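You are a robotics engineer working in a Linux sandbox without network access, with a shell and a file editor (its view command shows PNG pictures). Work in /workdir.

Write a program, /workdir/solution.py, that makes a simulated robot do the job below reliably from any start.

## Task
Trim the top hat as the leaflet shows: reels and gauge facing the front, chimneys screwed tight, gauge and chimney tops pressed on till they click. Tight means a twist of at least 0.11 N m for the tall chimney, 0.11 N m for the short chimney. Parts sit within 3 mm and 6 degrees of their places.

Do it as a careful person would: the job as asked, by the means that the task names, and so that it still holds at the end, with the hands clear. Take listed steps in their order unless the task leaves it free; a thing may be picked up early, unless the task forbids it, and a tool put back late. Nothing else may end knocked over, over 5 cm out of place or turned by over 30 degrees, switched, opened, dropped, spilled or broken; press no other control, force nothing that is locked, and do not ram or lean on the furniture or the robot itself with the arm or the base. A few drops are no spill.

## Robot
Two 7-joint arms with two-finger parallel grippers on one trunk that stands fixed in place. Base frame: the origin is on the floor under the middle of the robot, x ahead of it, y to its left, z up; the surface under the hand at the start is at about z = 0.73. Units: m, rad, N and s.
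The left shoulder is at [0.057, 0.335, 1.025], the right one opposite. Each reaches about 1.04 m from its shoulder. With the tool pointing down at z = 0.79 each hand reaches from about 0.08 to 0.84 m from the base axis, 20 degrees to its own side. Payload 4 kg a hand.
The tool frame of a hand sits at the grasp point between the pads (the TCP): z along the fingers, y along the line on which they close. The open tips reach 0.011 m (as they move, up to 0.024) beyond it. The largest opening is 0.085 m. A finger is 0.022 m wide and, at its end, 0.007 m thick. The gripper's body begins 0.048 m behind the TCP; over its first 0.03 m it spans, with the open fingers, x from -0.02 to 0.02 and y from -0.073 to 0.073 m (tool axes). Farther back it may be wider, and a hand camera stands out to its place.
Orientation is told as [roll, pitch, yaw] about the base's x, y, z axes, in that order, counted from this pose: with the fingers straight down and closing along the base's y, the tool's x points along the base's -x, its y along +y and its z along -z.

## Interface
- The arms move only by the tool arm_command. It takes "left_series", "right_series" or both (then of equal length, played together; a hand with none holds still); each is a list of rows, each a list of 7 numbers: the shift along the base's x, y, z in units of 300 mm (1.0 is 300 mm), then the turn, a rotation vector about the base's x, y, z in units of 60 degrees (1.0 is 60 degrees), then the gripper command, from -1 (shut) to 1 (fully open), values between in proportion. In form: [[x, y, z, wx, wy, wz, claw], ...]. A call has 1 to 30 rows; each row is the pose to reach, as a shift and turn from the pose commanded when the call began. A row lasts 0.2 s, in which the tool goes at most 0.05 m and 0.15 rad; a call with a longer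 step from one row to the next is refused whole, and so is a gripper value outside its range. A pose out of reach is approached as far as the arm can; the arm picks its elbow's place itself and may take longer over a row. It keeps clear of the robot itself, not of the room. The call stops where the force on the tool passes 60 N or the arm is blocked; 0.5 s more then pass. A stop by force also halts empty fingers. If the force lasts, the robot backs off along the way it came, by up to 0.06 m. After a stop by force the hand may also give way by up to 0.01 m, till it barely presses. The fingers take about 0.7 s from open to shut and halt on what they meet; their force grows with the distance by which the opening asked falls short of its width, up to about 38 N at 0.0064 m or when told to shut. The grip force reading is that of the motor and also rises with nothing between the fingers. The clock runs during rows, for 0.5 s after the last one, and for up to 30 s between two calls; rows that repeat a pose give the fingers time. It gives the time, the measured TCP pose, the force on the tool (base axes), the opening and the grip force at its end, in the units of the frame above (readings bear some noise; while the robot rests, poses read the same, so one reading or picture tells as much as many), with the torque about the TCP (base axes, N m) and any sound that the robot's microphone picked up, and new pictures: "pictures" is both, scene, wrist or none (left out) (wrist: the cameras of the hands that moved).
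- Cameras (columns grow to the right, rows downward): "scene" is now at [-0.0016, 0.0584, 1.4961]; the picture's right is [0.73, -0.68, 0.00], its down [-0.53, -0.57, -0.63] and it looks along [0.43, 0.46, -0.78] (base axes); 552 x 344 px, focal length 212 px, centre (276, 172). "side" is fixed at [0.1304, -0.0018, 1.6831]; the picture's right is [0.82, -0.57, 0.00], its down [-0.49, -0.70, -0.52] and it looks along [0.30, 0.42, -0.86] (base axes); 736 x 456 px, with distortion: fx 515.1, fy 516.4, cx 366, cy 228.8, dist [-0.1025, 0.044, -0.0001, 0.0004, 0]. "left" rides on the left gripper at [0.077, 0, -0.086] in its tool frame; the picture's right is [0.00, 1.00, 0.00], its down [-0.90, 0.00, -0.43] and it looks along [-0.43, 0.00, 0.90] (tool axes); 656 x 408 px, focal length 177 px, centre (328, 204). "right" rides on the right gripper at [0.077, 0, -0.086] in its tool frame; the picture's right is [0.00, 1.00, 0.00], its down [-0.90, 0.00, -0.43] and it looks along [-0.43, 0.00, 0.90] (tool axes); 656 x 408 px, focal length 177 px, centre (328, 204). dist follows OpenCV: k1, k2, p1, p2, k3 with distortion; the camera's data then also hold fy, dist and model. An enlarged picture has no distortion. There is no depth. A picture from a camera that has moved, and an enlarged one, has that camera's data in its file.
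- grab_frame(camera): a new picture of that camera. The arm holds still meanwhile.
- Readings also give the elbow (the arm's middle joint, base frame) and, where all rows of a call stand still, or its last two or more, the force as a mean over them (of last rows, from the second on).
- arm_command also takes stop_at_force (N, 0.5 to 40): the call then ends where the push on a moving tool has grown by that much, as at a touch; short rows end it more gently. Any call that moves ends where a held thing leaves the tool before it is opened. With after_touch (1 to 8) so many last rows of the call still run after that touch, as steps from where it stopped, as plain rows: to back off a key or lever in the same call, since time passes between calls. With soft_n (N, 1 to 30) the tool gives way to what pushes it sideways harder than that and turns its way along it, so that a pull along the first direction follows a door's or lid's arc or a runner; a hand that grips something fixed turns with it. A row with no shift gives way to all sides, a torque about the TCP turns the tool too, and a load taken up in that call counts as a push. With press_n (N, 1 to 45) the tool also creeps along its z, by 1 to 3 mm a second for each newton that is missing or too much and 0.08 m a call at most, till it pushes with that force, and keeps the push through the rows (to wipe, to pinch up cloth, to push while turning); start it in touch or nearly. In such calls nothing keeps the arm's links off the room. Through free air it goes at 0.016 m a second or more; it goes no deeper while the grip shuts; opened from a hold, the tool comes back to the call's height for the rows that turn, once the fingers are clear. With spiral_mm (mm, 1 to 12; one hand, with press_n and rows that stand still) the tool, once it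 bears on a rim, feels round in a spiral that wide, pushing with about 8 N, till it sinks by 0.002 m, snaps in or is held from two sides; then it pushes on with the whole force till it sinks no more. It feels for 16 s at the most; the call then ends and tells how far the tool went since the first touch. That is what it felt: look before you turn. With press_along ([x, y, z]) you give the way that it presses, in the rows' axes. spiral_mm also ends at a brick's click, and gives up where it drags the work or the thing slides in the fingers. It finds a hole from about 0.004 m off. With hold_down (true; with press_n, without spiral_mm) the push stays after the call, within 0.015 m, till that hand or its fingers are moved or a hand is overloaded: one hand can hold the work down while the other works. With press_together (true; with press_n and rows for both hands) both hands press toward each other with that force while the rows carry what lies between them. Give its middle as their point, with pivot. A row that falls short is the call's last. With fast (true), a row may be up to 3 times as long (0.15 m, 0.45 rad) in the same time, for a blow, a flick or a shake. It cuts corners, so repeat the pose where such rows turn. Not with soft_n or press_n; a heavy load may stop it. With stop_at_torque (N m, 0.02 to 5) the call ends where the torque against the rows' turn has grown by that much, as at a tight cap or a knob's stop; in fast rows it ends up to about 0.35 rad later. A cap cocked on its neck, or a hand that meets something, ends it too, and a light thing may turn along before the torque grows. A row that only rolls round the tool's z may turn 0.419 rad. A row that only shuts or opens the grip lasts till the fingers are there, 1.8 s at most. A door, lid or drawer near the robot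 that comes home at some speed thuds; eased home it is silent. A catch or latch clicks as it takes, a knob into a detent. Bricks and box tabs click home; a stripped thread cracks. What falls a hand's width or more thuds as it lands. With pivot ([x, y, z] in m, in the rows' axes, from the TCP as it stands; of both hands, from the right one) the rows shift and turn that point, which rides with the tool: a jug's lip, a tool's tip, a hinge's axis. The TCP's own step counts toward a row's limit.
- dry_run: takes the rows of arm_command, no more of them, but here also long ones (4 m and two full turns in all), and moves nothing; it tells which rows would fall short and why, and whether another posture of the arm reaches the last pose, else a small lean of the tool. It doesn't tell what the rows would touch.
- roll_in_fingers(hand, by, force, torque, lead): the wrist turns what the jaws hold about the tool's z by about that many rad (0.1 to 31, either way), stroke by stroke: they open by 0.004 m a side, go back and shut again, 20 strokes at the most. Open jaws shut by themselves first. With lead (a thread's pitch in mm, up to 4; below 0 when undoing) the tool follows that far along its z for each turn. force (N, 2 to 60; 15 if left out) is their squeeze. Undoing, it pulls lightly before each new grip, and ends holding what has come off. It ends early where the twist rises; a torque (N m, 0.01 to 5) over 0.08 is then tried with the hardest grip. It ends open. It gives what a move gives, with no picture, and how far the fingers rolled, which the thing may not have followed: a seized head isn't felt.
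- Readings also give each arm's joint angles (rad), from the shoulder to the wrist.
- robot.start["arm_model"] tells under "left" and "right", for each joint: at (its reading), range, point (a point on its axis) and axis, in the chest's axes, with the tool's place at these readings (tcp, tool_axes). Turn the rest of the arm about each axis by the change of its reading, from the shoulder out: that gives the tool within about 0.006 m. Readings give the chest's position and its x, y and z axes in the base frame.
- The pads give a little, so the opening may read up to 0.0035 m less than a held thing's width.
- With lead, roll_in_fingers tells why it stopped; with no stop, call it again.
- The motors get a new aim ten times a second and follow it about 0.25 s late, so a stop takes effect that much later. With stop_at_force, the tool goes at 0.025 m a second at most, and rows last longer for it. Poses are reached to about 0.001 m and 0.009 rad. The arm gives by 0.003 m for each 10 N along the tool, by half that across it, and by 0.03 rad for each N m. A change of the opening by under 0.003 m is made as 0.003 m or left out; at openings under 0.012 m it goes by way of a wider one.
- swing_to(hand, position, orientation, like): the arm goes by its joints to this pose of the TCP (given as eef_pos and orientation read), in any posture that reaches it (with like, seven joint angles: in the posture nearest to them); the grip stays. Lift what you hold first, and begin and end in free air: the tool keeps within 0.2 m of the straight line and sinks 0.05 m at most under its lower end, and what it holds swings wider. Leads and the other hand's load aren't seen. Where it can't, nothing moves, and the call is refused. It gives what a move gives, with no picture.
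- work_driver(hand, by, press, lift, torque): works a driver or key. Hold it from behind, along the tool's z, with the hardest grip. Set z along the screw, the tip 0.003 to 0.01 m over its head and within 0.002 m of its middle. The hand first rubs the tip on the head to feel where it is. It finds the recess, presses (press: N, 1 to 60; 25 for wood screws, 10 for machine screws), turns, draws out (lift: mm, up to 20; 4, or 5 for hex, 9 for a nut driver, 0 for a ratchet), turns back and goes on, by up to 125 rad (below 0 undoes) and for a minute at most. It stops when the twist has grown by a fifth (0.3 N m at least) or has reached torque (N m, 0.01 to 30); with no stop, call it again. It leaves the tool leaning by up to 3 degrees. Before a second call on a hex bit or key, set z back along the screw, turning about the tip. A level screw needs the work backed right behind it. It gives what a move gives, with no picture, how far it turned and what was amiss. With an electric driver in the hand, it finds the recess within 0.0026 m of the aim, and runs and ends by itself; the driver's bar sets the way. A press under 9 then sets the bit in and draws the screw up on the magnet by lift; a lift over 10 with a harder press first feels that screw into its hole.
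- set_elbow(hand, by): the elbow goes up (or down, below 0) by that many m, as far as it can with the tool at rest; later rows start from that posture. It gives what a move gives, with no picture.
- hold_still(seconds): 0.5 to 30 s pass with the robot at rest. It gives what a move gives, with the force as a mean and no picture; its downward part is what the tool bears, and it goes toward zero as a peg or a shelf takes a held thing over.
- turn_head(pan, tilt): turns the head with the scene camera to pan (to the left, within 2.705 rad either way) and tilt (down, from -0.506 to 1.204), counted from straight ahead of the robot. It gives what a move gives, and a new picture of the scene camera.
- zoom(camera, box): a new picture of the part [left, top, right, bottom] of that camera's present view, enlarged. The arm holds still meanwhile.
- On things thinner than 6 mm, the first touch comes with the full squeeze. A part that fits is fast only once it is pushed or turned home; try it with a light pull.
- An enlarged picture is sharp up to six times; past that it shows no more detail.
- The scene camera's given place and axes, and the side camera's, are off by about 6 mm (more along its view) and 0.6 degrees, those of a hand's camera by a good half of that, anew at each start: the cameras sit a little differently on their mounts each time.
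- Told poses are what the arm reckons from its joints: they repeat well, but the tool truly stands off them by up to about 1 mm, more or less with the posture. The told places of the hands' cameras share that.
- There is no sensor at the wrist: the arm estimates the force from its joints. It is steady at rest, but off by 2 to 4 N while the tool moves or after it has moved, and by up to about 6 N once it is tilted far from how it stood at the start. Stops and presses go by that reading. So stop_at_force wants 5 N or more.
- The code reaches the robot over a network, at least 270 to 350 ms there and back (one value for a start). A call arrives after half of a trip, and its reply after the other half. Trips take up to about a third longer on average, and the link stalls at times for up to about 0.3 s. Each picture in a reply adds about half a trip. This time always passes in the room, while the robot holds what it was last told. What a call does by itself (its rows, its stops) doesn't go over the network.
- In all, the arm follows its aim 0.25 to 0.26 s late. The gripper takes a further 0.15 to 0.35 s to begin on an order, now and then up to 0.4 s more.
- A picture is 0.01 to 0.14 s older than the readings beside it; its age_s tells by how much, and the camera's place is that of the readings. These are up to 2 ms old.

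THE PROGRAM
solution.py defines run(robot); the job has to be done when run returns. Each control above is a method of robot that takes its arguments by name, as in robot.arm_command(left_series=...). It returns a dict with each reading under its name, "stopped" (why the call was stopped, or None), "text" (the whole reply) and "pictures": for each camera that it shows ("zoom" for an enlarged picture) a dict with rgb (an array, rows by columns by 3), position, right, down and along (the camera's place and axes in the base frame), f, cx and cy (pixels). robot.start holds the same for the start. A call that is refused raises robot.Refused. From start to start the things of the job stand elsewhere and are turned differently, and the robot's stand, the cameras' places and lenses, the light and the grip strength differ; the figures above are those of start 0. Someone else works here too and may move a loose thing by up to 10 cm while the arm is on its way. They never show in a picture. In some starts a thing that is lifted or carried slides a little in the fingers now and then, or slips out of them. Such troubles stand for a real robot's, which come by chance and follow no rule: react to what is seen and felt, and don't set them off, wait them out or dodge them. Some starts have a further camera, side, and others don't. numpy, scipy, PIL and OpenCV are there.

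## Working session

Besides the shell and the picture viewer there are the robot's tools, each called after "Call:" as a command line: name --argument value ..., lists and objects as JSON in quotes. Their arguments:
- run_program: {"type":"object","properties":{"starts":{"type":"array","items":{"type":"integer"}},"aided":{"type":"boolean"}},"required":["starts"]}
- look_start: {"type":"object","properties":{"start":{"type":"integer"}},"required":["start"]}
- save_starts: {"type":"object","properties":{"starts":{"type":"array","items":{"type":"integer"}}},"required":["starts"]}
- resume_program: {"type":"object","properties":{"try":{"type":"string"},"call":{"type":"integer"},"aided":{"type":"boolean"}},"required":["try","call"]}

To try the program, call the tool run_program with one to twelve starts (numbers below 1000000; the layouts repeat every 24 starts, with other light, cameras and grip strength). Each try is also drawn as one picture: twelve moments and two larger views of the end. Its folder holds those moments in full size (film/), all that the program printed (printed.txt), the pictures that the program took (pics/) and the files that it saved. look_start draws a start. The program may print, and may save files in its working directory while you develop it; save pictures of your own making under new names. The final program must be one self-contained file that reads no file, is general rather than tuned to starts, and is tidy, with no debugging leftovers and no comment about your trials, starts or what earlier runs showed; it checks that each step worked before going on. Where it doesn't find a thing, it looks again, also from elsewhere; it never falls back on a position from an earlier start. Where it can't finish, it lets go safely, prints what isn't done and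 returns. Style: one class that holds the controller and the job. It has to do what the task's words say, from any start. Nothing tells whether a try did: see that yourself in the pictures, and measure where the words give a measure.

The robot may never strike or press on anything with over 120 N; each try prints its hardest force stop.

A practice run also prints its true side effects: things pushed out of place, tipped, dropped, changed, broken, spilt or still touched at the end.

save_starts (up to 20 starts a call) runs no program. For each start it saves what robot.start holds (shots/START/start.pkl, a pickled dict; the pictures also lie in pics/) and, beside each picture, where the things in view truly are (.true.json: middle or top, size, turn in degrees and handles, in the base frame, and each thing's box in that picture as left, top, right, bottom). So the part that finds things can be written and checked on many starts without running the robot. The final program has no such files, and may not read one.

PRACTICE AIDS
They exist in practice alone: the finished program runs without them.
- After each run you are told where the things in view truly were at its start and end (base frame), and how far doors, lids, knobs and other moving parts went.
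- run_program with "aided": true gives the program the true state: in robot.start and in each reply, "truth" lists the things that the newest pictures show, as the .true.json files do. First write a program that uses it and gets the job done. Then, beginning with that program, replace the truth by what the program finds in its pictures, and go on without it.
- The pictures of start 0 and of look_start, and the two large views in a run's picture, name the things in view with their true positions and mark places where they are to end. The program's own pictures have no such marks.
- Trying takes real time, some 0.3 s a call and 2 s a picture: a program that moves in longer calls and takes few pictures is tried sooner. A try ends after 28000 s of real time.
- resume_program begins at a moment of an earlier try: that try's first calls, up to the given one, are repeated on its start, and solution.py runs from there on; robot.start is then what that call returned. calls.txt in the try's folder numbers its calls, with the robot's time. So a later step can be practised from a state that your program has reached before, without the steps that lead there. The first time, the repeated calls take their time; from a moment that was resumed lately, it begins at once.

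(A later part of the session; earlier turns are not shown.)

```bash
cd /workdir; wc -l src/*.py; cat src/s7_job.py | head -520
```

```text
    93 src/s1_geom.py
   179 src/s2_solid.py
   110 src/s3_kit.py
   129 src/s4_motion.py
   221 src/s5_see.py
   217 src/s6_find.py
   969 src/s7_job.py
  1918 total
# ---------------------------------------------------------------- the controller and the job

GAP = 5 * MM
LEAD, THREAD, NIP = 1.25 * MM / (2 * np.pi), 3.85 * MM, 12 * DEG
FEELING = [np.zeros(3)] * 2 + [1.6 * MM * polar(1, angle)[:3, 0] for angle in (0, 180, 60, 240, 120, 300)]
ASIDE = [np.zeros(3)] + [polar(radius, angle)[:3, 3] for radius in (25, 50, 80) for angle in range(0, 360, 45)]
DOUBTFUL, SEEN, LIKELY, SURE = 0.33, 0.36, 0.47, 0.57


class Trouble(Exception):
    """A step didn't work out."""


class Impasse(Trouble):
    """A step didn't work out, and trying it again won't help."""


class HatTrimmer:
    def __init__(self, robot):
        self.robot, self.reply = robot, robot.start
        self.lens = {hand: robot.start["pictures"][hand] for hand in SHOULDERS}
        self.mount = {hand: inverse(self.tool(hand)) @ camera_pose(self.lens[hand]) for hand in SHOULDERS}
        self.opening = {hand: self.width(hand) for hand in SHOULDERS}
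        self.things, self.on_hat, self.done, self.calibrated, self.balked = {}, ["hat"], [], [], []
        self.hand, self.held, self.last_seen, self.home = None, None, {}, None
        self.tight, self.mistakes, self.examined, self.snapped = [], [], [], False

    # ------------------------------------------------------------ moving

    def call(self, name, **arguments):
        try:
            reply = getattr(self.robot, name)(**arguments)
        except self.robot.Refused as refusal:
            raise Trouble(f"the robot refused {name}: {refusal}") from None
        if "left_eef_pos" in reply:
            self.reply = reply
        self.snapped |= any(word in str(reply.get("heard")) for word in ("snap", "click"))
        return reply

    def tool(self, hand=None):
        hand = hand or self.hand
        pose = shift(self.reply[hand + "_eef_pos"])
        pose[:3, :3] = Rotation.from_euler("xyz", self.reply[hand + "_orientation"]).as_matrix()
        return pose @ FINGERS_DOWN

    def width(self, hand=None):
        return self.reply[(hand or self.hand) + "_gripper_width"]

    def spin(self):
        joint = self.reply[self.hand + "_joint angles"][6] * SIDES[self.hand]
        return joint + wrap(arm_state(self.hand, self.tool())[2] - joint)

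    def swivel(self):
        """How far the elbow is swung outward from its highest place."""
        _, middle, up, aside = elbow_circle(self.hand, self.tool())
        elbow = self.reply[self.hand + "_elbow"] - SHOULDERS[self.hand] - middle
        return np.arctan2(elbow @ aside, elbow @ up)

    def mind_elbow(self, roll=0.0):
        """Keeps the elbow swung out, which keeps the wrist bent; rolling the hand will drag it along."""
        drift, swivel = 0.25 * roll * SIDES[self.hand], self.swivel()
        up = elbow_circle(self.hand, self.tool())[2]
        if swivel > 0 and up[2] > 0.1 and not 18 * DEG < swivel + drift < 85 * DEG:
            wanted = np.clip(SWIVEL - 0.6 * drift, 20 * DEG, 85 * DEG)
            self.call("set_elbow", hand=self.hand, by=round(up[2] * (np.cos(wanted) - np.cos(swivel)), 4))

    def play(self, poses, **options):
        """Runs the tool through poses 0.2 s apart; tells whether it got to the last one."""
        claw = float(np.clip(self.opening[self.hand] / 0.0425 - 1, -1, 1))
        for first in range(0, len(poses), 30):
            steps = [difference(self.tool(), pose) for pose in poses[first:first + 30]]
            rows = [[*(move / 0.3), *(spin / 60 / DEG), claw] for move, spin in steps]
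            reply = self.call("arm_command", **{self.hand + "_series": np.round(rows, 6).tolist()}, **options)
            if self.held and self.width() < max(self.held.width - 6 * MM, 0.3 * self.held.width):
                self.lose_hold()
            if reply["stopped"] or "out of reach" in reply["text"]:
                return False
        return True

    def move(self, goal, speed=0.15, **options):
        return self.play(paced([self.tool(), goal], speed, 0.6), **options)

    def grip(self, opening):
        self.opening[self.hand] = opening
        self.play([self.tool()])
        return self.width()

    def lose_hold(self):
        name, self.held = self.held.name, None
        self.forget(name, self.tool()[:3, 3])
        raise Trouble(f"the {name} slipped out of the fingers")

    def body(self):
        """Points on the hand and on what it holds, in the tool's frame."""
        if self.held:
            load = apply(self.held.pose, self.things[self.held.name].shape.points)
            return np.concatenate([hand_points(round(self.held.width / MM), 8 * MM), load])
        return hand_points(round(max(self.opening[self.hand], self.width()) / MM), 8 * MM)

    def slack(self, path, points, solids):
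        """By how much a path keeps the room it should; it may be tighter near its ends."""
        ends = [clearance(apply(pose, points), solids) for pose in (path[0], path[-1])]
        along = np.cumsum([0] + [np.linalg.norm(a[:3, 3] - b[:3, 3]) for a, b in zip(path, path[1:])])
        wanted = np.minimum(*(end - 0.3 * abs(end) + 0.08 * way for end, way in zip(ends, (along, along[-1] - along))))
        return min(clearance(apply(pose, points), solids, 0.012) - min(want, 0.012) for pose, want in zip(path, wanted))

    def climb(self, pose, level, shifts, points, solids):
        """The pose lifted to a level, and drawn aside by one of the shifts if there is something over it."""
        if level <= pose[2, 3]:
            return pose
        tops = [within_reach(self.hand, shift(way + (level - pose[2, 3]) * Z) @ pose) for way in shifts]
        if len(tops) == 1:
            return tops[0]
        return first_clear(tops, lambda top: min(self.slack(line(pose, top), points, solids),
                                                 clearance(apply(top, points), solids) - 0.012))[0]

    def travel(self, goal, *barriers):
        """Goes to a pose by the lowest path that is clear of everything known."""
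        start, points, solids = self.tool(), self.body(), [*self.solids(self.held and self.held.name), *barriers]
        lowest = BOARD_TOP + 0.05 + max(pose[2, 3] - apply(pose, points)[:, 2].min() for pose in (start, goal))
        lowest *= np.linalg.norm((goal - start)[:2, 3]) > 0.06
        levels = [lowest, *max(start[2, 3], goal[2, 3], lowest) + np.array([0, 20, 45, 75, 110, 150, 200, 260]) * MM]

        def paths():
            for shifts, level in itertools.product((ASIDE[:1], ASIDE), levels):
                a, b = (self.climb(pose, level, shifts, points, solids) for pose in (start, goal))
                yield line(start, a)[:-1] + arc(self.hand, a, b, self.spin()) + line(b, goal)[1:]

        path, slack = first_clear(paths(), lambda path: self.slack(path, points, solids))
        if slack < -8 * MM:
            raise Trouble("no clear way for the hand")
        self.mind_elbow(arm_state(self.hand, goal)[2] - self.spin())
        arrived = self.play(paced(path, 0.13 if self.held else 0.2, 0.66))
        self.mind_elbow()
        if not arrived and not (self.near(goal, 0.04, 0.5) and self.move(goal)):
            self.balked.append(goal)
            raise Trouble("the arm didn't get to its goal")

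    def near(self, pose, length, angle):
        move, spin = difference(self.tool(), pose)
        return np.linalg.norm(move) < length and np.linalg.norm(spin) < angle

    def well_posed(self):
        return self.swivel() > 10 * DEG and self.reply[self.hand + "_joint angles"][1] > 0.1

    def park(self):
        """Takes the hand aside, in the posture from which all of the table is in reach."""
        spot = shift(SHOULDERS[self.hand] * (1, 1.5, 1) + (0.25, 0, 0.08)) @ FINGERS_DOWN
        pose = with_spin(self.hand, spot, np.clip(self.spin(), -1.5, 1.5))
        if not self.near(pose, 0.02, 0.2) and (self.well_posed() or self.tool()[2, 3] < 1.0):
            self.travel(pose)
        if not self.well_posed():
            angles = Rotation.from_matrix((with_spin(self.hand, spot, 0.0) @ FINGERS_DOWN)[:3, :3]).as_euler("xyz")
            self.call("swing_to", hand=self.hand, position=spot[:3, 3].tolist(), orientation=angles.tolist(), like=PARKED)

    def use(self, hand):
        """Makes a hand the working one, with the other out of its way."""
        if hand != self.hand:
            self.hand = next(other for other in SHOULDERS if other != hand)
            self.park()
            self.hand = hand
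        if not self.well_posed():
            self.park()

    # ------------------------------------------------------------ what is where

    def note(self, name, kind, pose, entry=0.0):
        self.things[name] = Record(shape=kind, pose=pose, entry=entry)

    def forget(self, name, point):
        del self.things[name]
        self.last_seen[name] = point

    def solids(self, *without):
        if "board" not in self.things:
            return [box((-2000, 2000), (-2000, 2000), (0, 1000))]
        return [solid for name, thing in self.things.items() if name not in without
                for solid in placed(thing.shape.solids, thing.pose)]

    def mates(self, name):
        """The things that stay with a thing: the rest of the hat, or the holder in which it stands."""
        thing = self.things[name]
        if name in self.on_hat:
            return [other for other in self.on_hat if other != name]
        return [other for other, stand in self.things.items()
                if stand.shape is thing.shape.holder and np.linalg.norm((stand.pose - thing.pose)[:3, 3]) < 4 * MM]

    def update(self, name, pose):
        """Takes a new pose for a thing and its mates."""
        step = pose @ inverse(self.things[name].pose)
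        for other in [name, *self.mates(name)]:
            self.things[other].pose = step @ self.things[other].pose

    def where(self, place):
        return self.things[place.carrier].pose @ place.pose

    def nearest_hand(self, point):
        return min(self.calibrated or SHOULDERS,
                   key=lambda hand: np.linalg.norm(SHOULDERS[hand] - point) - 0.12 * (hand == self.hand))

    # ------------------------------------------------------------ looking

    def picture(self, points, margin):
        """An enlarged picture by the working hand's camera that takes in the points."""
        lens, mount = self.lens[self.hand], self.mount[self.hand]
        q = apply(inverse(self.tool() @ mount), np.reshape(points, (-1, 3)))
        depth = np.maximum(q[:, 2:], 0.05)
        size = np.array(lens["rgb"].shape[1::-1])
        low, high = (np.clip((lens["cx"], lens["cy"]) + lens["f"] * (q[:, :2] + side * margin) / depth, 0, size)
                     for side in (-1, 1))
        low, high = low.min(0), high.max(0)
        half = size / 2 * np.clip(np.max((high - low) / size), 0.22, 0.9)
        middle = np.clip((low + high) / 2, half, size - half)
        reply = self.call("zoom", camera=self.hand, box=np.round([*(middle - half), *(middle + half)], 1).tolist())
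        screens = placed(hand_solids(round(self.width() / MM)), self.tool())
        return make_view(reply["pictures"]["zoom"], self.tool() @ mount, screens)

    def view_from(self, eye, spots, radius=0.05):
        """Brings the camera as near to `eye` as the arm allows, with the spots and what is round them in view."""
        poses, points, solids = ATTITUDES.copy(), self.body(), [*self.solids(), HEADROOM]
        marks = np.concatenate([spot + grid(radius, radius) for spot in np.reshape(spots, (-1, 3))])
        for _ in range(14):
            poses[:, :3, 3] = eye - poses[:, :3, :3] @ CAMERA[:3, 3]
            rays = unit(marks - eye) @ (poses @ CAMERA)[:, :3, :3]
            across, down = (np.arctan2(rays[..., k], rays[..., 2]) / DEG for k in (0, 1))
            outside = np.maximum(np.maximum(abs(across) - 50, abs(down + 17) - 25), 0)
            cost = (strain(self.hand, poses) + np.minimum(outside, 20).mean(1) / 2
                    + 0.3 * abs(arm_state(self.hand, poses)[2] - self.spin()))
            for k in np.argsort(cost)[:12]:
                if cost[k] < 7 and clearance(apply(poses[k], points), solids, 0.03) >= 0.025:
                    return self.travel(poses[k].copy(), HEADROOM)
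            level = (eye - SHOULDERS[self.hand]) * (1, 1, 0)
            eye = eye + unit(level) * np.clip(0.45 - np.linalg.norm(level), -0.03, 0.03) + 0.01 * Z
        raise Trouble("no place to look from")

    def find_hat(self):
        """Picks out likely hats in wide pictures and lets a hand's camera confirm one."""
        pictures = list(self.robot.start["pictures"].items())
        pictures = [picture for name, picture in pictures if name != "side"]
        for pan in (None, 0.0, 0.7, -0.7):
            if pan is not None:
                pictures = list(self.call("turn_head", pan=pan, tilt=0.9)["pictures"].values())
            for pose in likely_hats([make_view(picture, camera_pose(picture)) for picture in pictures]):
                top = apply(pose, 0.09 * Z)
                self.use(self.nearest_hand(top))
                self.view_from(top + 0.12 * toward_arm(self.hand, top) + 0.3 * Z, top, 0.13)
                views = [self.picture(top, 0.13)]
                pose, _ = track(views, HAT.solids[:3], [pose], 0.04, 3 * MM, LYING_FLAT)
                poses = [pose @ at(0, 0, 0, yaw) for yaw in range(0, 360, 3)]
                pose, studs = track(views, HAT.solids[3:], poses, 3 * MM, MM, LYING_FLAT)
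                pose, share = fit_pose(views, HAT.solids, pose, LYING_FLAT)
                if min(share, studs) > SEEN:
                    self.note("hat", HAT, pose)
                    self.note("board", BOARD, pose)
                    return
        raise Trouble("the hat is nowhere to be seen")

    def calibrate(self):
        """Finds how the hand's camera truly sits, from the crown seen with the wrist turned three ways."""
        hat, views, tools = self.things["hat"].pose, [], []
        top = apply(hat, 0.09 * Z)
        azimuth = np.arctan2(*toward_arm(self.hand, top)[1::-1])
        for spin in np.array([-2.0, 0.0, 2.0]) * (1 if self.spin() < 0 else -1):
            poses = [with_spin(self.hand, backed(shift(top) @ leaning(lean * DEG, azimuth, 0), 0.09), spin)
                     for lean in range(0, 50, 5)]
            poses = [pose for pose in poses if arm_state(self.hand, pose)[0] < 0.7
                     and clearance(apply(pose, self.body()), self.solids()) > 0.012]
            if poses:
                self.travel(poses[0])
                views.append(self.picture(top, 0.1))
                tools.append(self.tool())
        mount = self.mount[self.hand]
        step, share = fit_edges(views, HAT.solids, lambda x: (nudge(hat, x[:6]), [t @ nudge(mount, x[6:]) for t in tools]),
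                                [*LYING_FLAT, *[4 * MM] * 3, *[0.5 * DEG] * 3], reaches=(20, 14, 9, 6, 4, 2.5, 1.5, 1.5))
        if len(views) > 1 and share > SEEN:
< truncated lines 284-290 >
...ngs["hat"].pose
        poses = [hat @ at(x, y, -9, yaw) for x in range(-200, 201, 100) for y in (200, 300) for yaw in range(-18, 19, 3)]
        for aside in (0, 0.15, -0.15):
            self.view_from(apply(hat, (aside, -0.1, 0.38)), apply(hat, (0, 0.2, 0.05)), 0.1)
            view = self.picture(apply(hat, (0, 0.25, 0.12)), 0.3)
            pose, share = track([view], CARD.solids[:1], poses, 0.055, 0.005, 2 * LYING_FLAT, self.solids("board"))
            if share > SEEN:
                return self.note("leaflet", CARD, pose)
        raise Trouble("the leaflet can't be made out")

    def look_over(self, spots, eyes, height, margin):
        """Pictures of spots on the table from over other spots."""
        views = []
        for eye in eyes:
            near = [spot for spot in spots if np.linalg.norm(spot - eye) < 0.34]
            with contextlib.suppress(Trouble):
                self.use(self.nearest_hand(np.mean(spots, 0)))
                self.view_from(eye + height * Z, near, 0.6 * margin)
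                views += [self.picture(spot + 0.015 * Z, margin) for spot in near]
        return views

    def beside(self, spot):
        """Two spots from over which the nearer arm gets differing views of a spot."""
        hand = self.nearest_hand(spot)
        return [spot + 0.11 * toward_arm(hand, spot, angle) for angle in (-1.2, 1.2)]

    def floor(self, points):
        """The height of what lies under the points."""
        floors = [("board", 0), ("hat", 0), ("hat", 2)] + [("plate", 0)] * ("plate" in self.on_hat)
        height = np.full(len(points), TABLE)
        for name, index in floors:
            solid, = placed(self.things[name].shape.solids[index:index + 1], self.things[name].pose)
            level = np.column_stack([points[:, :2], np.full(len(points), solid.middle[2])])
            height = np.where(distance(solid, level) < 0, solid.frame[2, 3] + solid.z[1], height)
        return height

    def is_free(self, kind, pose, standing):
        """Whether a part seen at that pose would be clear of all that is known, and not an old mistake."""
        middle = apply(pose, kind.mark)
        others = self.solids(*(name for name in KIT if standing and KIT[name] is kind.holder))
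        return (clearance(apply(pose, kind.points), others) > -4 * MM
                and clearance(middle[None], self.solids("board", "hat")) > 5 * MM
                and not any(kind is old and np.linalg.norm(middle - point) < 0.008 for old, point in self.mistakes))

    def missing(self, kind=None):
        return [name for name in KIT if name not in self.things and (kind is None or KIT[name] is kind)]

    def accept(self, views, sightings, least):
        """Adds missing things from the best of the sightings."""
        for share, kind, pose, standing in best_first(sightings):
            names = self.missing(kind)
            if share > least and names and self.is_free(kind, pose, standing):
                name = reel_name(views, pose, self.solids("board")) if kind is REEL else names[0]
                if name in names:
                    self.note(name, kind, pose, kind.holder.solids[0].z[1] if standing else 0.0)
                    if standing and clearance(pose[None, :3, 3], self.solids(name, "board")) > 8 * MM:
                        for holder in self.missing(kind.holder)[:1]:
                            self.note(holder, kind.holder, pose)

    def identify(self, views, spots, radius, least):
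        """Adds the missing things that the pictures show round the spots; returns the doubtful sightings."""
        if not views:
            return []
        if self.missing(BAND):
            self.accept(views, band_sightings(views, spots, self.solids("board")), LIKELY)
        points = np.unique(np.round(np.concatenate([spot + grid(radius, 0.004) for spot in spots]) / 0.004), axis=0) * 0.004
        points[:, 2] = self.floor(points)
        points = points[np.min([distance(solid, points + 0.012 * Z) for solid in self.solids("board")], 0) > 0.005]
        points = points[distance(TABLE_TOP, apply(inverse(self.things["board"].pose), points)) < 0]
        sightings = []
        for finder, most, ways in ((busy_spots, 24, [False]), (busy_spots, 12, [False]), (busy_spots, 10, [True]),
                                   (gleaming_spots, 4, [False, True])):
            for mark, lying in itertools.product(finder(views, points, self.solids("board"), most), ways):
                kinds = {id(KIT[name]): KIT[name] for name in self.missing()
                         if name != "band" and (name == "ball") == (finder is gleaming_spots)}
                if kinds and clearance(mark[None] + 0.012 * Z, self.solids("board", "hat")) > 0.006:
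                    found = [self.settle(*sighting) for sighting in
                             part_sightings(views, kinds.values(), mark, lying, self.solids("board"))]
                    self.accept(views, [sighting for sighting in found if len(sighting[1].grasps)], SURE)
                    sightings += found
        self.accept(views, sightings, least)
        return [sighting for sighting in best_first(sightings) if sighting[0] > DOUBTFUL]

    def settle(self, share, kind, pose, standing):
        """A sighting, with its pose set flat on what lies under it if it is nearly so."""
        flat = levelled(pose, self.floor(pose[None, :3, 3])[0])
        if tilt(pose) < 2.5 * DEG and abs(flat[2, 3] - pose[2, 3]) < 4 * MM:
            pose = flat
        return share, kind, pose, standing

    def look_into(self, doubts):
        """Takes a closer look where a part may have been seen; returns the sightings that are still in doubt."""
        left, limit = [], len(self.examined) + 5
        for _, kind, pose, standing in doubts:
            spot = apply(pose, kind.mark) * (1, 1, 0) + BOARD_TOP * Z
            if (self.missing(kind) and self.is_free(kind, pose, standing) and len(self.examined) < limit
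                    and all(np.linalg.norm(spot - other) > 0.03 for other in self.examined)):
                self.examined.append(spot)
                left += self.identify(self.look_over([spot], self.beside(spot), 0.24, 0.08), [spot], 0.04, LIKELY)
        return left

    def survey(self, names):
        """Looks for parts where they were last seen, then all over the table; doubtful sightings count last."""
        def on_board(marks):
            return apply(self.things["board"].pose, np.array([(x, y, 0) for x, y in marks]) * MM)

        lost = [self.last_seen[name] * (1, 1, 0) + BOARD_TOP * Z for name in names if name in self.last_seen]
        rounds = [([spot], [spot + polar(120, angle)[:3, 3] for angle in (60, 180, 300)]) for spot in lost]
        rounds += [(on_board(spots), on_board(eyes)) for eyes, spots in SURVEY]
        rounds += [([spot], self.beside(spot)) for spot in on_board(PATCHES)]
        doubts, self.examined = [], []
        for spots, eyes in rounds:
            views, known = self.look_over(spots, eyes, 0.3, 0.14), 0
            while known < len(self.things):
                sightings, known = self.identify(views, spots, 0.15, SURE), len(self.things)
                doubts += self.look_into(sightings)
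                if all(name in self.things for name in names):
                    return
        self.accept([], [sighting for sighting in doubts if len(sighting[1].grasps)], SEEN)

    def screens(self, *without):
        """All that can hide a thing from the camera, but for those named."""
        held = self.held
        load = placed(self.things[held.name].shape.solids, self.tool() @ held.pose) if held else []
        return self.solids("board", held and held.name, *without) + load

    def locate(self, name, view, radius=0.012, swing=5 * DEG, about=None):
        """Finds a thing and its mates anew near their known pose; tells whether they are there."""
        thing, mates, step = self.things[name], self.mates(name), max(1.5 * MM, radius / 25)
        kind, known, upright = thing.shape, thing.pose, tilt(thing.pose) < DEG
        solids = placed(self.solids(*(set(self.things) - set(mates))), inverse(known)) + kind.solids
        swing = 0.0 if upright and kind.fold > 2 and not mates else swing
        poses = turned(known, apply(known, kind.mark) if about is None else about, swing, solids, step)
        spread, screens = LYING_FLAT if upright else LYING_ANYHOW, self.screens(name, *mates)
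        fits = [fit_pose([view], solids, known, spread, screens),
                track([view], solids, poses, radius, step, spread, screens)]
        shares = [share if mates else max(share, evidence([view], kind, pose, share, screens)) for pose, share in fits]
        if max(shares) < SEEN:
            return False
        jump = min(np.linalg.norm((fits[1][0] - known)[:3, 3]), 0.025)
        pose = fits[int(shares[0] < SEEN or shares[1] > shares[0] + 0.03 + 4 * jump)][0]
        if kind is GAUGE and tilt(pose) > 60 * DEG:
            pose, _ = fit_pose([view], solids, stem_found([view], pose, screens), spread, screens)
        self.update(name, levelled(pose, known[2, 3]) if upright else pose)
        if mates:
            pose, share = fit_pose([view], kind.solids, thing.pose, LYING_FLAT / 6, self.screens(name), (2.5, 1.5, 1.5))
            if share > LIKELY:
                self.update(name, levelled(pose, known[2, 3]))
        return True

    def home_in(self, place, view):
        """Corrects the band's pose by the very peg or tube that is to take a part; tells whether that is seen."""
        known = self.things["band"].pose
        own = [solid for solid in BAND.solids if np.linalg.norm((solid.frame - place.pose)[:2, 3]) < MM]
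        screens = self.screens("band") + placed(BAND.solids[:1], known)
        poses = turned(known, known[:3, 3], 3.5 * DEG, own, 0.6 * MM)
        pose, share = track([view], own, poses, 4 * MM, 0.6 * MM, LYING_FLAT * (0.25, 0.25, 1, 1, 1, 0.01), screens)
        if share > LIKELY:
            self.update("band", levelled(pose, known[2, 3]))
        return share > LIKELY

    def look_at(self, name, margin=0.02):
        thing = self.things[name]
        return self.picture(apply(thing.pose, thing.shape.points), margin)

    def look_in_hand(self):
        """Measures how the held part sits in the fingers at the first clear look; later, whether it has slid."""
        held, mount = self.held, self.mount[self.hand]
        kind, pose, others = self.things[held.name].shape, self.tool() @ held.pose, self.solids(held.name, "board")
        shown = ~hidden(others, apply(pose, (held.imprint or kind).points), (self.tool() @ mount)[:3, 3], -MM)
        if shown.mean() < 0.7:
            return
        view = self.picture(apply(pose, kind.points), 0.012)
        if held.imprint:
            view.camera, view.screens = mount, hand_solids(round(self.width() / MM))
            marks = Record(points=held.imprint.points[shown], grain=held.imprint.grain[shown])
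            held.pose = follow(view, kind, marks, held.pose, 12 * MM * Z)
            return
        if kind.fold > 2:
            seen, share = fit_pose([view], kind.solids, pose, LYING_FLAT / 3, others, REACHES[1:])
            if share > LIKELY:
                pose = between(pose, seen, 0.5)
                held.pose = inverse(self.tool()) @ pose
        held.imprint = imprint(view, kind, pose)

    # ------------------------------------------------------------ planning

    def ease(self, hand, kind, pose, entry):
        """What each grasp of a part at that pose costs the arm; infinite if it is out of reach."""
        tools = pose @ kind.grasps
        cost = strain(hand, tools) + kind.costs[:, None] + 0.4 * (hand != self.hand) + 4 * (hand not in self.calibrated)
        cost += 0.3 * (strain(hand, raised(tools, entry + 0.02)) + strain(hand, backed(tools, 0.06)))
        cost[abs(tools[..., 2, 1]) > 0.3] = np.inf
        floor = apply(pose, kind.points)[:, 2].min()
        for width in np.unique(kind.widths):
            these = kind.widths == width
            lowest = np.min(tools[these][..., 2, :3] @ hand_corners(round((width + 2 * GAP) / MM)).T, -1)
            cost[these] += np.where(lowest + tools[these][..., 2, 3] > floor + 1.5 * MM, 0, np.inf)
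        for failed in self.balked:
            alike = np.einsum("...ij,ij->...", tools[..., :3, :3], failed[:3, :3]) > 2.85
            cost[alike & (np.linalg.norm(tools[..., :3, 3] - failed[:3, 3], axis=-1) < 0.1)] += 6
        return cost

    def crowding(self, kind, pose, entry, tool, width, others):
        """What the lack of room costs a hand that comes to a part along its fingers and lifts it."""
        points = hand_points(round((width + 2 * GAP) / MM), 4 * MM)
        with_part = others + placed(kind.solids, pose)
        room = 7 * MM
        ways = [(backed(tool, length), with_part) for length in (0, 0.015, 0.035, 0.06)]
        for way, solids in ways + [(raised(tool, height), others) for height in np.arange(0.02, entry + 0.02, 0.02)]:
            room = clearance(apply(way, points), solids, room)
            if room < 1.2 * MM:
                return np.inf
        blind = hidden(others, apply(pose, [kind.mark]), (backed(tool, 0.04) @ CAMERA)[:3, 3])[0] and kind is not BAND
        return (max(4.5 * MM - room, 0) / (2.5 * MM)) ** 2 + 1.0 * blind

    def stops(self, name):
        """Places where a part may be put down to be taken anew."""
        thing, board = self.things[name], self.things["board"].pose
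        kind, others = thing.shape, self.solids(name, "board")
        size = max(np.linalg.norm(apply(rest, kind.points)[:, :2], axis=1).max() for rest in kind.rests)
        spots = np.array([(x, y, 12) for x in range(-380, 381, 20) for y in range(-120, 121, 20)]) * MM
        spots = spots[np.all(abs(spots[:, :2]) < (0.43, 0.165) - 0.7 * size, 1)]
        room = np.min([distance(solid, apply(board, spots)) for solid in others], 0) - size
        chosen = set()
        for hand, wish in itertools.product(SHOULDERS, (0.0, 1.0)):
            away = abs(np.linalg.norm((apply(board, spots) - SHOULDERS[hand])[:, :2], axis=1) - 0.48)
            way = np.linalg.norm(apply(board, spots) - thing.pose[:3, 3], axis=1)
            chosen.add(np.argmin(np.where(room > 0.01, away + wish * way - 3 * np.minimum(room, 0.05), np.inf)))
        places = [seat(kind, "board", shift(*spots[k, :2], 0) @ at(0, 0, 0, yaw) @ rest, 0)
                  for k in chosen if room[k] > 0.01 for rest in kind.rests
                  for yaw in range(0, 1 if kind.fold > 2 and tilt(rest) < DEG else 360, 15 if kind.fold == 1 else 30)]
        for holder, stand in self.things.items():
            if stand.shape is kind.holder and clearance(apply(stand.pose, [0.03 * Z]), self.solids(name, holder)) > 5 * MM:
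                places += [seat(kind, holder, at(0, 0, 0, yaw), stand.shape.solids[0].z[1] / MM)
                           for yaw in range(0, 360 // kind.fold, 15)]
        return places

    def route(self, name, places):
```

```bash
cd /workdir; sed -n 278,294p src/s7_job.py; echo ......; sed -n 520,760p src/s7_job.py
```

```text
            self.calibrated.append(self.hand)

    def find_card(self):
        """Finds the leaflet, which stands behind the hat and in the arms' way."""
        hat = self.things["hat"].pose
        poses = [hat @ at(x, y, -9, yaw) for x in range(-200, 201, 100) for y in (200, 300) for yaw in range(-18, 19, 3)]
        for aside in (0, 0.15, -0.15):
            self.view_from(apply(hat, (aside, -0.1, 0.38)), apply(hat, (0, 0.2, 0.05)), 0.1)
            view = self.picture(apply(hat, (0, 0.25, 0.12)), 0.3)
            pose, share = track([view], CARD.solids[:1], poses, 0.055, 0.005, 2 * LYING_FLAT, self.solids("board"))
            if share > SEEN:
                return self.note("leaflet", CARD, pose)
        raise Trouble("the leaflet can't be made out")

    def look_over(self, spots, eyes, height, margin):
        """Pictures of spots on the table from over other spots."""
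        views = []
......
    def route(self, name, places):
        """The first move of the cheapest way to bring a part to places[0], by way of the other places."""
        thing, hands, others = self.things[name], list(SHOULDERS), self.solids(name)
        kind = thing.shape
        nodes = [(thing.pose, thing.entry)] + [(self.where(place), place.entry) for place in places]
        cost = np.array([[self.ease(hand, kind, *node) for hand in hands] for node in nodes], np.float32)
        cost[1, [hand not in self.calibrated for hand in hands]] = cost[1, :, ~kind.lifts] = np.inf
        checked, best = np.zeros(cost.shape, bool), cost.min(-1)
        while chain := cheapest_chain(best.reshape(len(nodes), -1)):
            grips = [(node, *np.unravel_index(hold, best.shape[1:])) for start, end, hold in chain for node in (start, end)]
            grips = [(*grip, cost[grip].argmin()) for grip in grips]
            unchecked = [grip for grip in grips if not checked[grip]]
            if not unchecked:
                (_, hand, k, twin), (end, _, _, end_twin) = grips[:2]
                return Record(hand=hands[hand], grasp=kind.grasps[k, twin], width=kind.widths[k], place=places[end - 1],
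                              goal=nodes[end][0] @ kind.grasps[k, end_twin])
            for grip in unchecked:
                node, _, k, twin = grip
                extra = self.crowding(kind, *nodes[node], nodes[node][0] @ kind.grasps[k, twin], kind.widths[k], others)
                cost[node, :, k, twin] += extra
                checked[node, :, k, twin] = True
                best[node, :, k] = cost[node, :, k].min(-1)
                if extra > 0:
                    break
        return None

    def plan(self, name):
        move = self.route(name, [LEAFLET[name]]) or self.route(name, [LEAFLET[name], *self.stops(name)])
        if not move:
            self.forget(name, apply(self.things[name].pose, self.things[name].shape.mark))
            raise Trouble(f"no way to bring the {name} to its place")
        return move

    # ------------------------------------------------------------ handling

    def standoff(self, kind, grasp):
        """How far back along the fingers the hand is clear of a part."""
        q = apply(inverse(grasp), kind.points)
        return np.clip(0.04 - q[np.hypot(q[:, 0], q[:, 1]) < 0.03, 2].min(), 0.035, 0.09)

    def take_hold(self, name, hand, grasp, width):
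        """Looks at a part from close by and shuts the fingers on it; False if it has been moved."""
        thing = self.things[name]
        self.use(hand)
        self.opening[hand] = width + 2 * GAP
        planned, standoff = thing.pose @ grasp, self.standoff(thing.shape, grasp)
        self.travel(within_reach(hand, backed(planned, standoff)))
        seen = self.locate(name, self.look_at(name, 0.03), 0.025, 15 * DEG) or name in self.on_hat
        middle = apply(thing.pose, thing.shape.mark)
        found_twice = np.linalg.norm(middle - self.last_seen.get(name, np.inf)) < 8 * MM
        if not seen and not found_twice:
            self.forget(name, middle)
            raise Trouble(f"the {name} isn't where it was")
        tool = thing.pose @ grasp
        move, spin = difference(planned, tool)
        if np.linalg.norm(move) > 6 * MM or np.linalg.norm(spin) > 6 * DEG:
            return False
        self.move(within_reach(hand, backed(tool, standoff - 0.008)))
        self.move(tool, 0.05, stop_at_force=12)
        if self.near(tool, 2.5 * MM, 0.05):
            felt = self.grip(0)
            if max(width - 4 * MM, 0.3 * width) < felt < width + 2.5 * MM:
                return True
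            if name not in self.on_hat:
                self.mistakes += [(thing.shape, middle)] * bool(found_twice)
                self.forget(name, middle)
        self.balked.append(tool)
        self.let_go(width, standoff)
        raise Trouble(f"the fingers didn't get hold of the {name}")

    def let_go(self, width, standoff):
        self.held = None
        self.grip(width + 2 * GAP)
        self.move(within_reach(self.hand, backed(self.tool(), standoff)), 0.1)

    def pick(self, name, move):
        if not self.take_hold(name, move.hand, move.grasp, move.width):
            return False
        thing = self.things[name]
        pose = inverse(self.tool()) @ thing.pose
        pose[1, 3] = inverse(move.grasp)[1, 3]
        self.held = Record(name=name, pose=pose, width=move.width, imprint=None)
        self.snapped = False
        self.look_in_hand()
        self.move(raised(self.tool(), thing.entry + 0.012), 0.06)
        return True

    def drag(self, name, move, pose, landmark):
        """Slides a thing over the board to a pose, and looks at the landmark to see where it has got to."""
        if not self.take_hold(name, move.hand, move.grasp, move.width):
            return
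        thing, others = self.things[name], self.solids(name, "board", *self.on_hat * (name in self.on_hat))
        grasp, rim = inverse(thing.pose) @ self.tool(), thing.shape.points
        corner = shift((pose - thing.pose)[:3, 3]) @ thing.pose
        ways = [line(thing.pose, pose), line(thing.pose, corner)[:-1] + line(corner, pose)]
        way = max(ways, key=lambda way: min(self.slack(way, rim, others), 0))
        if self.slack(way, rim, others) > -8 * MM:
            lifted = [raised(step @ grasp, (5 if name in self.on_hat else 2) * MM) for step in way]
            self.play(paced([self.tool(), *lifted, way[-1] @ grasp], 0.05, 0.3), stop_at_force=15)
            reached = self.tool() @ inverse(grasp)
            self.update(name, levelled(reached, pose[2, 3]))
        self.let_go(move.width, self.standoff(thing.shape, grasp))
        self.locate(landmark, self.look_at(landmark, 0.03), 0.015, 15 * DEG)

    def goal(self, place, like):
        """The tool's pose that puts the held part at its place, turned much like the one given."""
        held, pose, others = self.held, self.where(place), self.solids(self.held.name)
        tools = pose @ place.shape.twins @ inverse(held.pose)
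        cost = strain(self.hand, tools, leeway=1) + [8 * np.linalg.norm(difference(like, tool)[1]) for tool in tools]
        points = hand_points(round(held.width / MM) + 4, 4 * MM)
        for k in np.argsort(cost):
            if np.isfinite(cost[k]) and clearance(apply(tools[k], points), others) > 0:
                return tools[k]
        raise Trouble(f"the {held.name} sits badly in the fingers")

    def take_aim(self, place, goal):
        """Hovers where the camera sees the place past the held part, and measures both."""
        carrier, points, others = self.things[place.carrier], self.body(), self.solids(self.held.name)
        target = self.where(place)
        reach = np.hypot(*place.shape.points[:, :2].T).max() + 0.012
        marks = skin([solid for solid in placed(carrier.shape.solids, carrier.pose) if solid.stuff], 4 * MM)
        marks = marks[(np.hypot(*(marks - target[:3, 3])[:, :2].T) < reach) & (marks[:, 2] > target[2, 3])]
        load = hand_solids(round(self.held.width / MM)) + placed(place.shape.solids, self.held.pose)
        screens = self.solids(self.held.name, place.carrier)

        def merit(pose):
            free = np.isfinite(strain(self.hand, pose)) and clearance(apply(pose, points), others) > 0.008
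            covered = hidden(placed(load, pose) + screens, marks, (pose @ CAMERA)[:3, 3]).mean() if len(marks) else 0
            return 5 * free - covered - 3 * np.linalg.norm(pose[:3, 3] - goal[:3, 3])

        self.travel(max((within_reach(self.hand, shift(way + (place.entry + height) * Z) @ goal)
                         for way in ASIDE for height in (0.02, 0.04)), key=merit))
        self.look_in_hand()
        if place.carrier != "board":
            view = self.picture(marks, 0.05)
            if not any([self.locate(place.carrier, view), place.carrier == "band" and self.home_in(place, view)]):
                self.locate("hat", self.look_at("plate" if "plate" in self.on_hat else "hat", 0.25), 0.11, 20 * DEG)

    def put(self, place, goal):
        """Slides the held part onto its place, feeling round if it lands beside it."""
        rest = THREAD * (place.joint == "screw")
        for attempt, offset in enumerate(FEELING):
            if attempt in (0, 1, 5):
                self.take_aim(place, self.goal(place, goal))
            else:
                self.look_in_hand()
            goal = shift(offset) @ self.goal(place, goal)
            above = raised(goal, place.entry + 6 * MM)
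            self.travel(above)
            for _ in range(3):
                self.move(raised(goal, rest - 1.5 * MM), 0.02, stop_at_force=7)
                left = self.tool()[2, 3] - goal[2, 3] - rest
                if not 2 * MM < left < place.entry - rest - 3 * MM:
                    break
            if not place.entry or left < (0.3 * place.entry if place.entry > 0.02 else 2.8 * MM):
                return
            self.move(raised(above, 4 * MM), 0.06)
        raise Trouble(f"the {self.held.name} won't go onto its place")

    def press(self, name):
        """Pushes a part straight down with the shut fingertips till it is heard to snap in."""
        thing, others = self.things[name], self.solids(name)
        top = thing.shape.points[:, 2].max() * Z
        fingertip, points = ATTITUDES @ at(0, 3, -24), hand_points(0, 4 * MM)
        tools = shift(apply(thing.pose, top)) @ fingertip
        cost = np.array([strain(hand, tools) + strain(hand, raised(tools, 0.03)) + 30 * (1 + tools[:, 2, 2])
                         + 30 * tools[:, 2, 1] ** 2 + 0.5 * (hand != self.hand) for hand in self.calibrated])
        for hand, k in zip(*np.unravel_index(np.argsort(cost, None), cost.shape)):
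            if np.isinf(cost[hand, k]):
                raise Trouble(f"no room to press the {name}")
            if clearance(apply(tools[k], points), others) > 6 * MM:
                break
        self.use(self.calibrated[hand])
        self.opening[self.hand] = 0.0
        self.travel(raised(tools[k], 0.03))
        self.locate(name, self.look_at(name, 0.05), 0.006, 3 * DEG)
        tool = shift(apply(thing.pose, top)) @ fingertip[k]
        self.move(raised(tool, 6 * MM))
        for step in [7 * MM] + [3 * MM] * 18:
            self.move(raised(self.tool(), -step), 0.015)
            if self.snapped or self.reply[self.hand + "_wrist_force"][2] > 36:
                break
        self.move(raised(tool, 0.035), 0.05)
        if not self.snapped:
            raise Trouble(f"the {name} doesn't click")

    def seating(self, name):
        """Looks at a part's place: how the part lies there (None if it isn't to be seen), and whether that is right."""
        place = LEAFLET[name]
        view, kind, screens = self.look_at(name, 0.04), place.shape, self.screens(name)
        self.locate(place.carrier, view, 0.006, 3 * DEG)
        target = raised(self.where(place), THREAD * (place.joint == "screw"))
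        seats = turned(target, target[:3, 3], 12 * DEG * (kind.fold <= 2), kind.solids, 1.5 * MM)
        perches = [raised(target, height) for height in np.arange(place.entry, 8 * MM, -4 * MM)]
        fits = [fit_pose([view], kind.solids, target, SEATED, screens),
                track([view], kind.solids, seats, 3 * MM, 1.5 * MM, SEATED, screens),
                track([view], kind.solids, perches, 6 * MM, 1.5 * MM, LYING_ANYHOW, screens)]
        shares = [max(share, evidence([view], kind, pose, share, screens)) for pose, share in fits]
        if max(shares) < SEEN:
            return None, False
        best = np.argmax(np.subtract(shares, (0, 0.05, 0.2)))
        pose = fits[best][0]
        if best == 2 or abs(difference(target, pose)[1][2]) * (kind.fold <= 2) > 4 * DEG:
            return pose, False
        return levelled(pose, target[2, 3]) if kind is BAND or kind is PLATE else target, True

    def check(self, name):
        """Makes sure that a part that was let go sits at its place; if so it now belongs to the hat."""
        thing = self.things[name]
        pose, right = self.seating(name)
        if not right:
            spot = apply(thing.pose, thing.shape.mark)
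            self.view_from(spot + 0.13 * toward_arm(self.hand, spot, 0.7) + 0.17 * Z, spot)
            again, right = self.seating(name)
            pose = pose if again is None else again
        if pose is None:
            self.forget(name, thing.pose[:3, 3])
            raise Trouble(f"the {name} isn't on the hat")
        thing.pose = pose
        if not right:
            raise Trouble(f"the {name} doesn't sit right")
        self.on_hat.append(name)

    def strokes(self, name):
        """The hand, first grasp, width and sweep of the best clockwise strokes round a chimney."""
        kind, pose, others = self.things[name].shape, self.where(LEAFLET[name]), self.solids(name)
        cost = np.array([self.ease(hand, kind, pose, 0.0) for hand in self.calibrated])
        checked = np.zeros(cost.shape[1:], bool)
        while True:
            sums = np.cumsum([np.roll(cost, k, -1) for k in range(15)], 0)
            merit = np.array([sums[count] / (count + 1) + 12 / count for count in range(3, 15)])
            if np.isinf(merit.min()):
                raise Trouble(f"no room to turn the {name}")
            count, hand, k, first = np.unravel_index(merit.argmin(), merit.shape)
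            twins = (first - np.arange(count + 4)) % kind.fold
            if checked[k, twins].all():
                return self.calibrated[hand], kind.grasps[k, first], kind.widths[k], (count + 3) * 2 * np.pi / kind.fold
            for twin in twins[~checked[k, twins]]:
                cost[:, k, twin] += self.crowding(kind, pose, 0.0, pose @ kind.grasps[k, twin], kind.widths[k], others)
                checked[k, twin] = True
```

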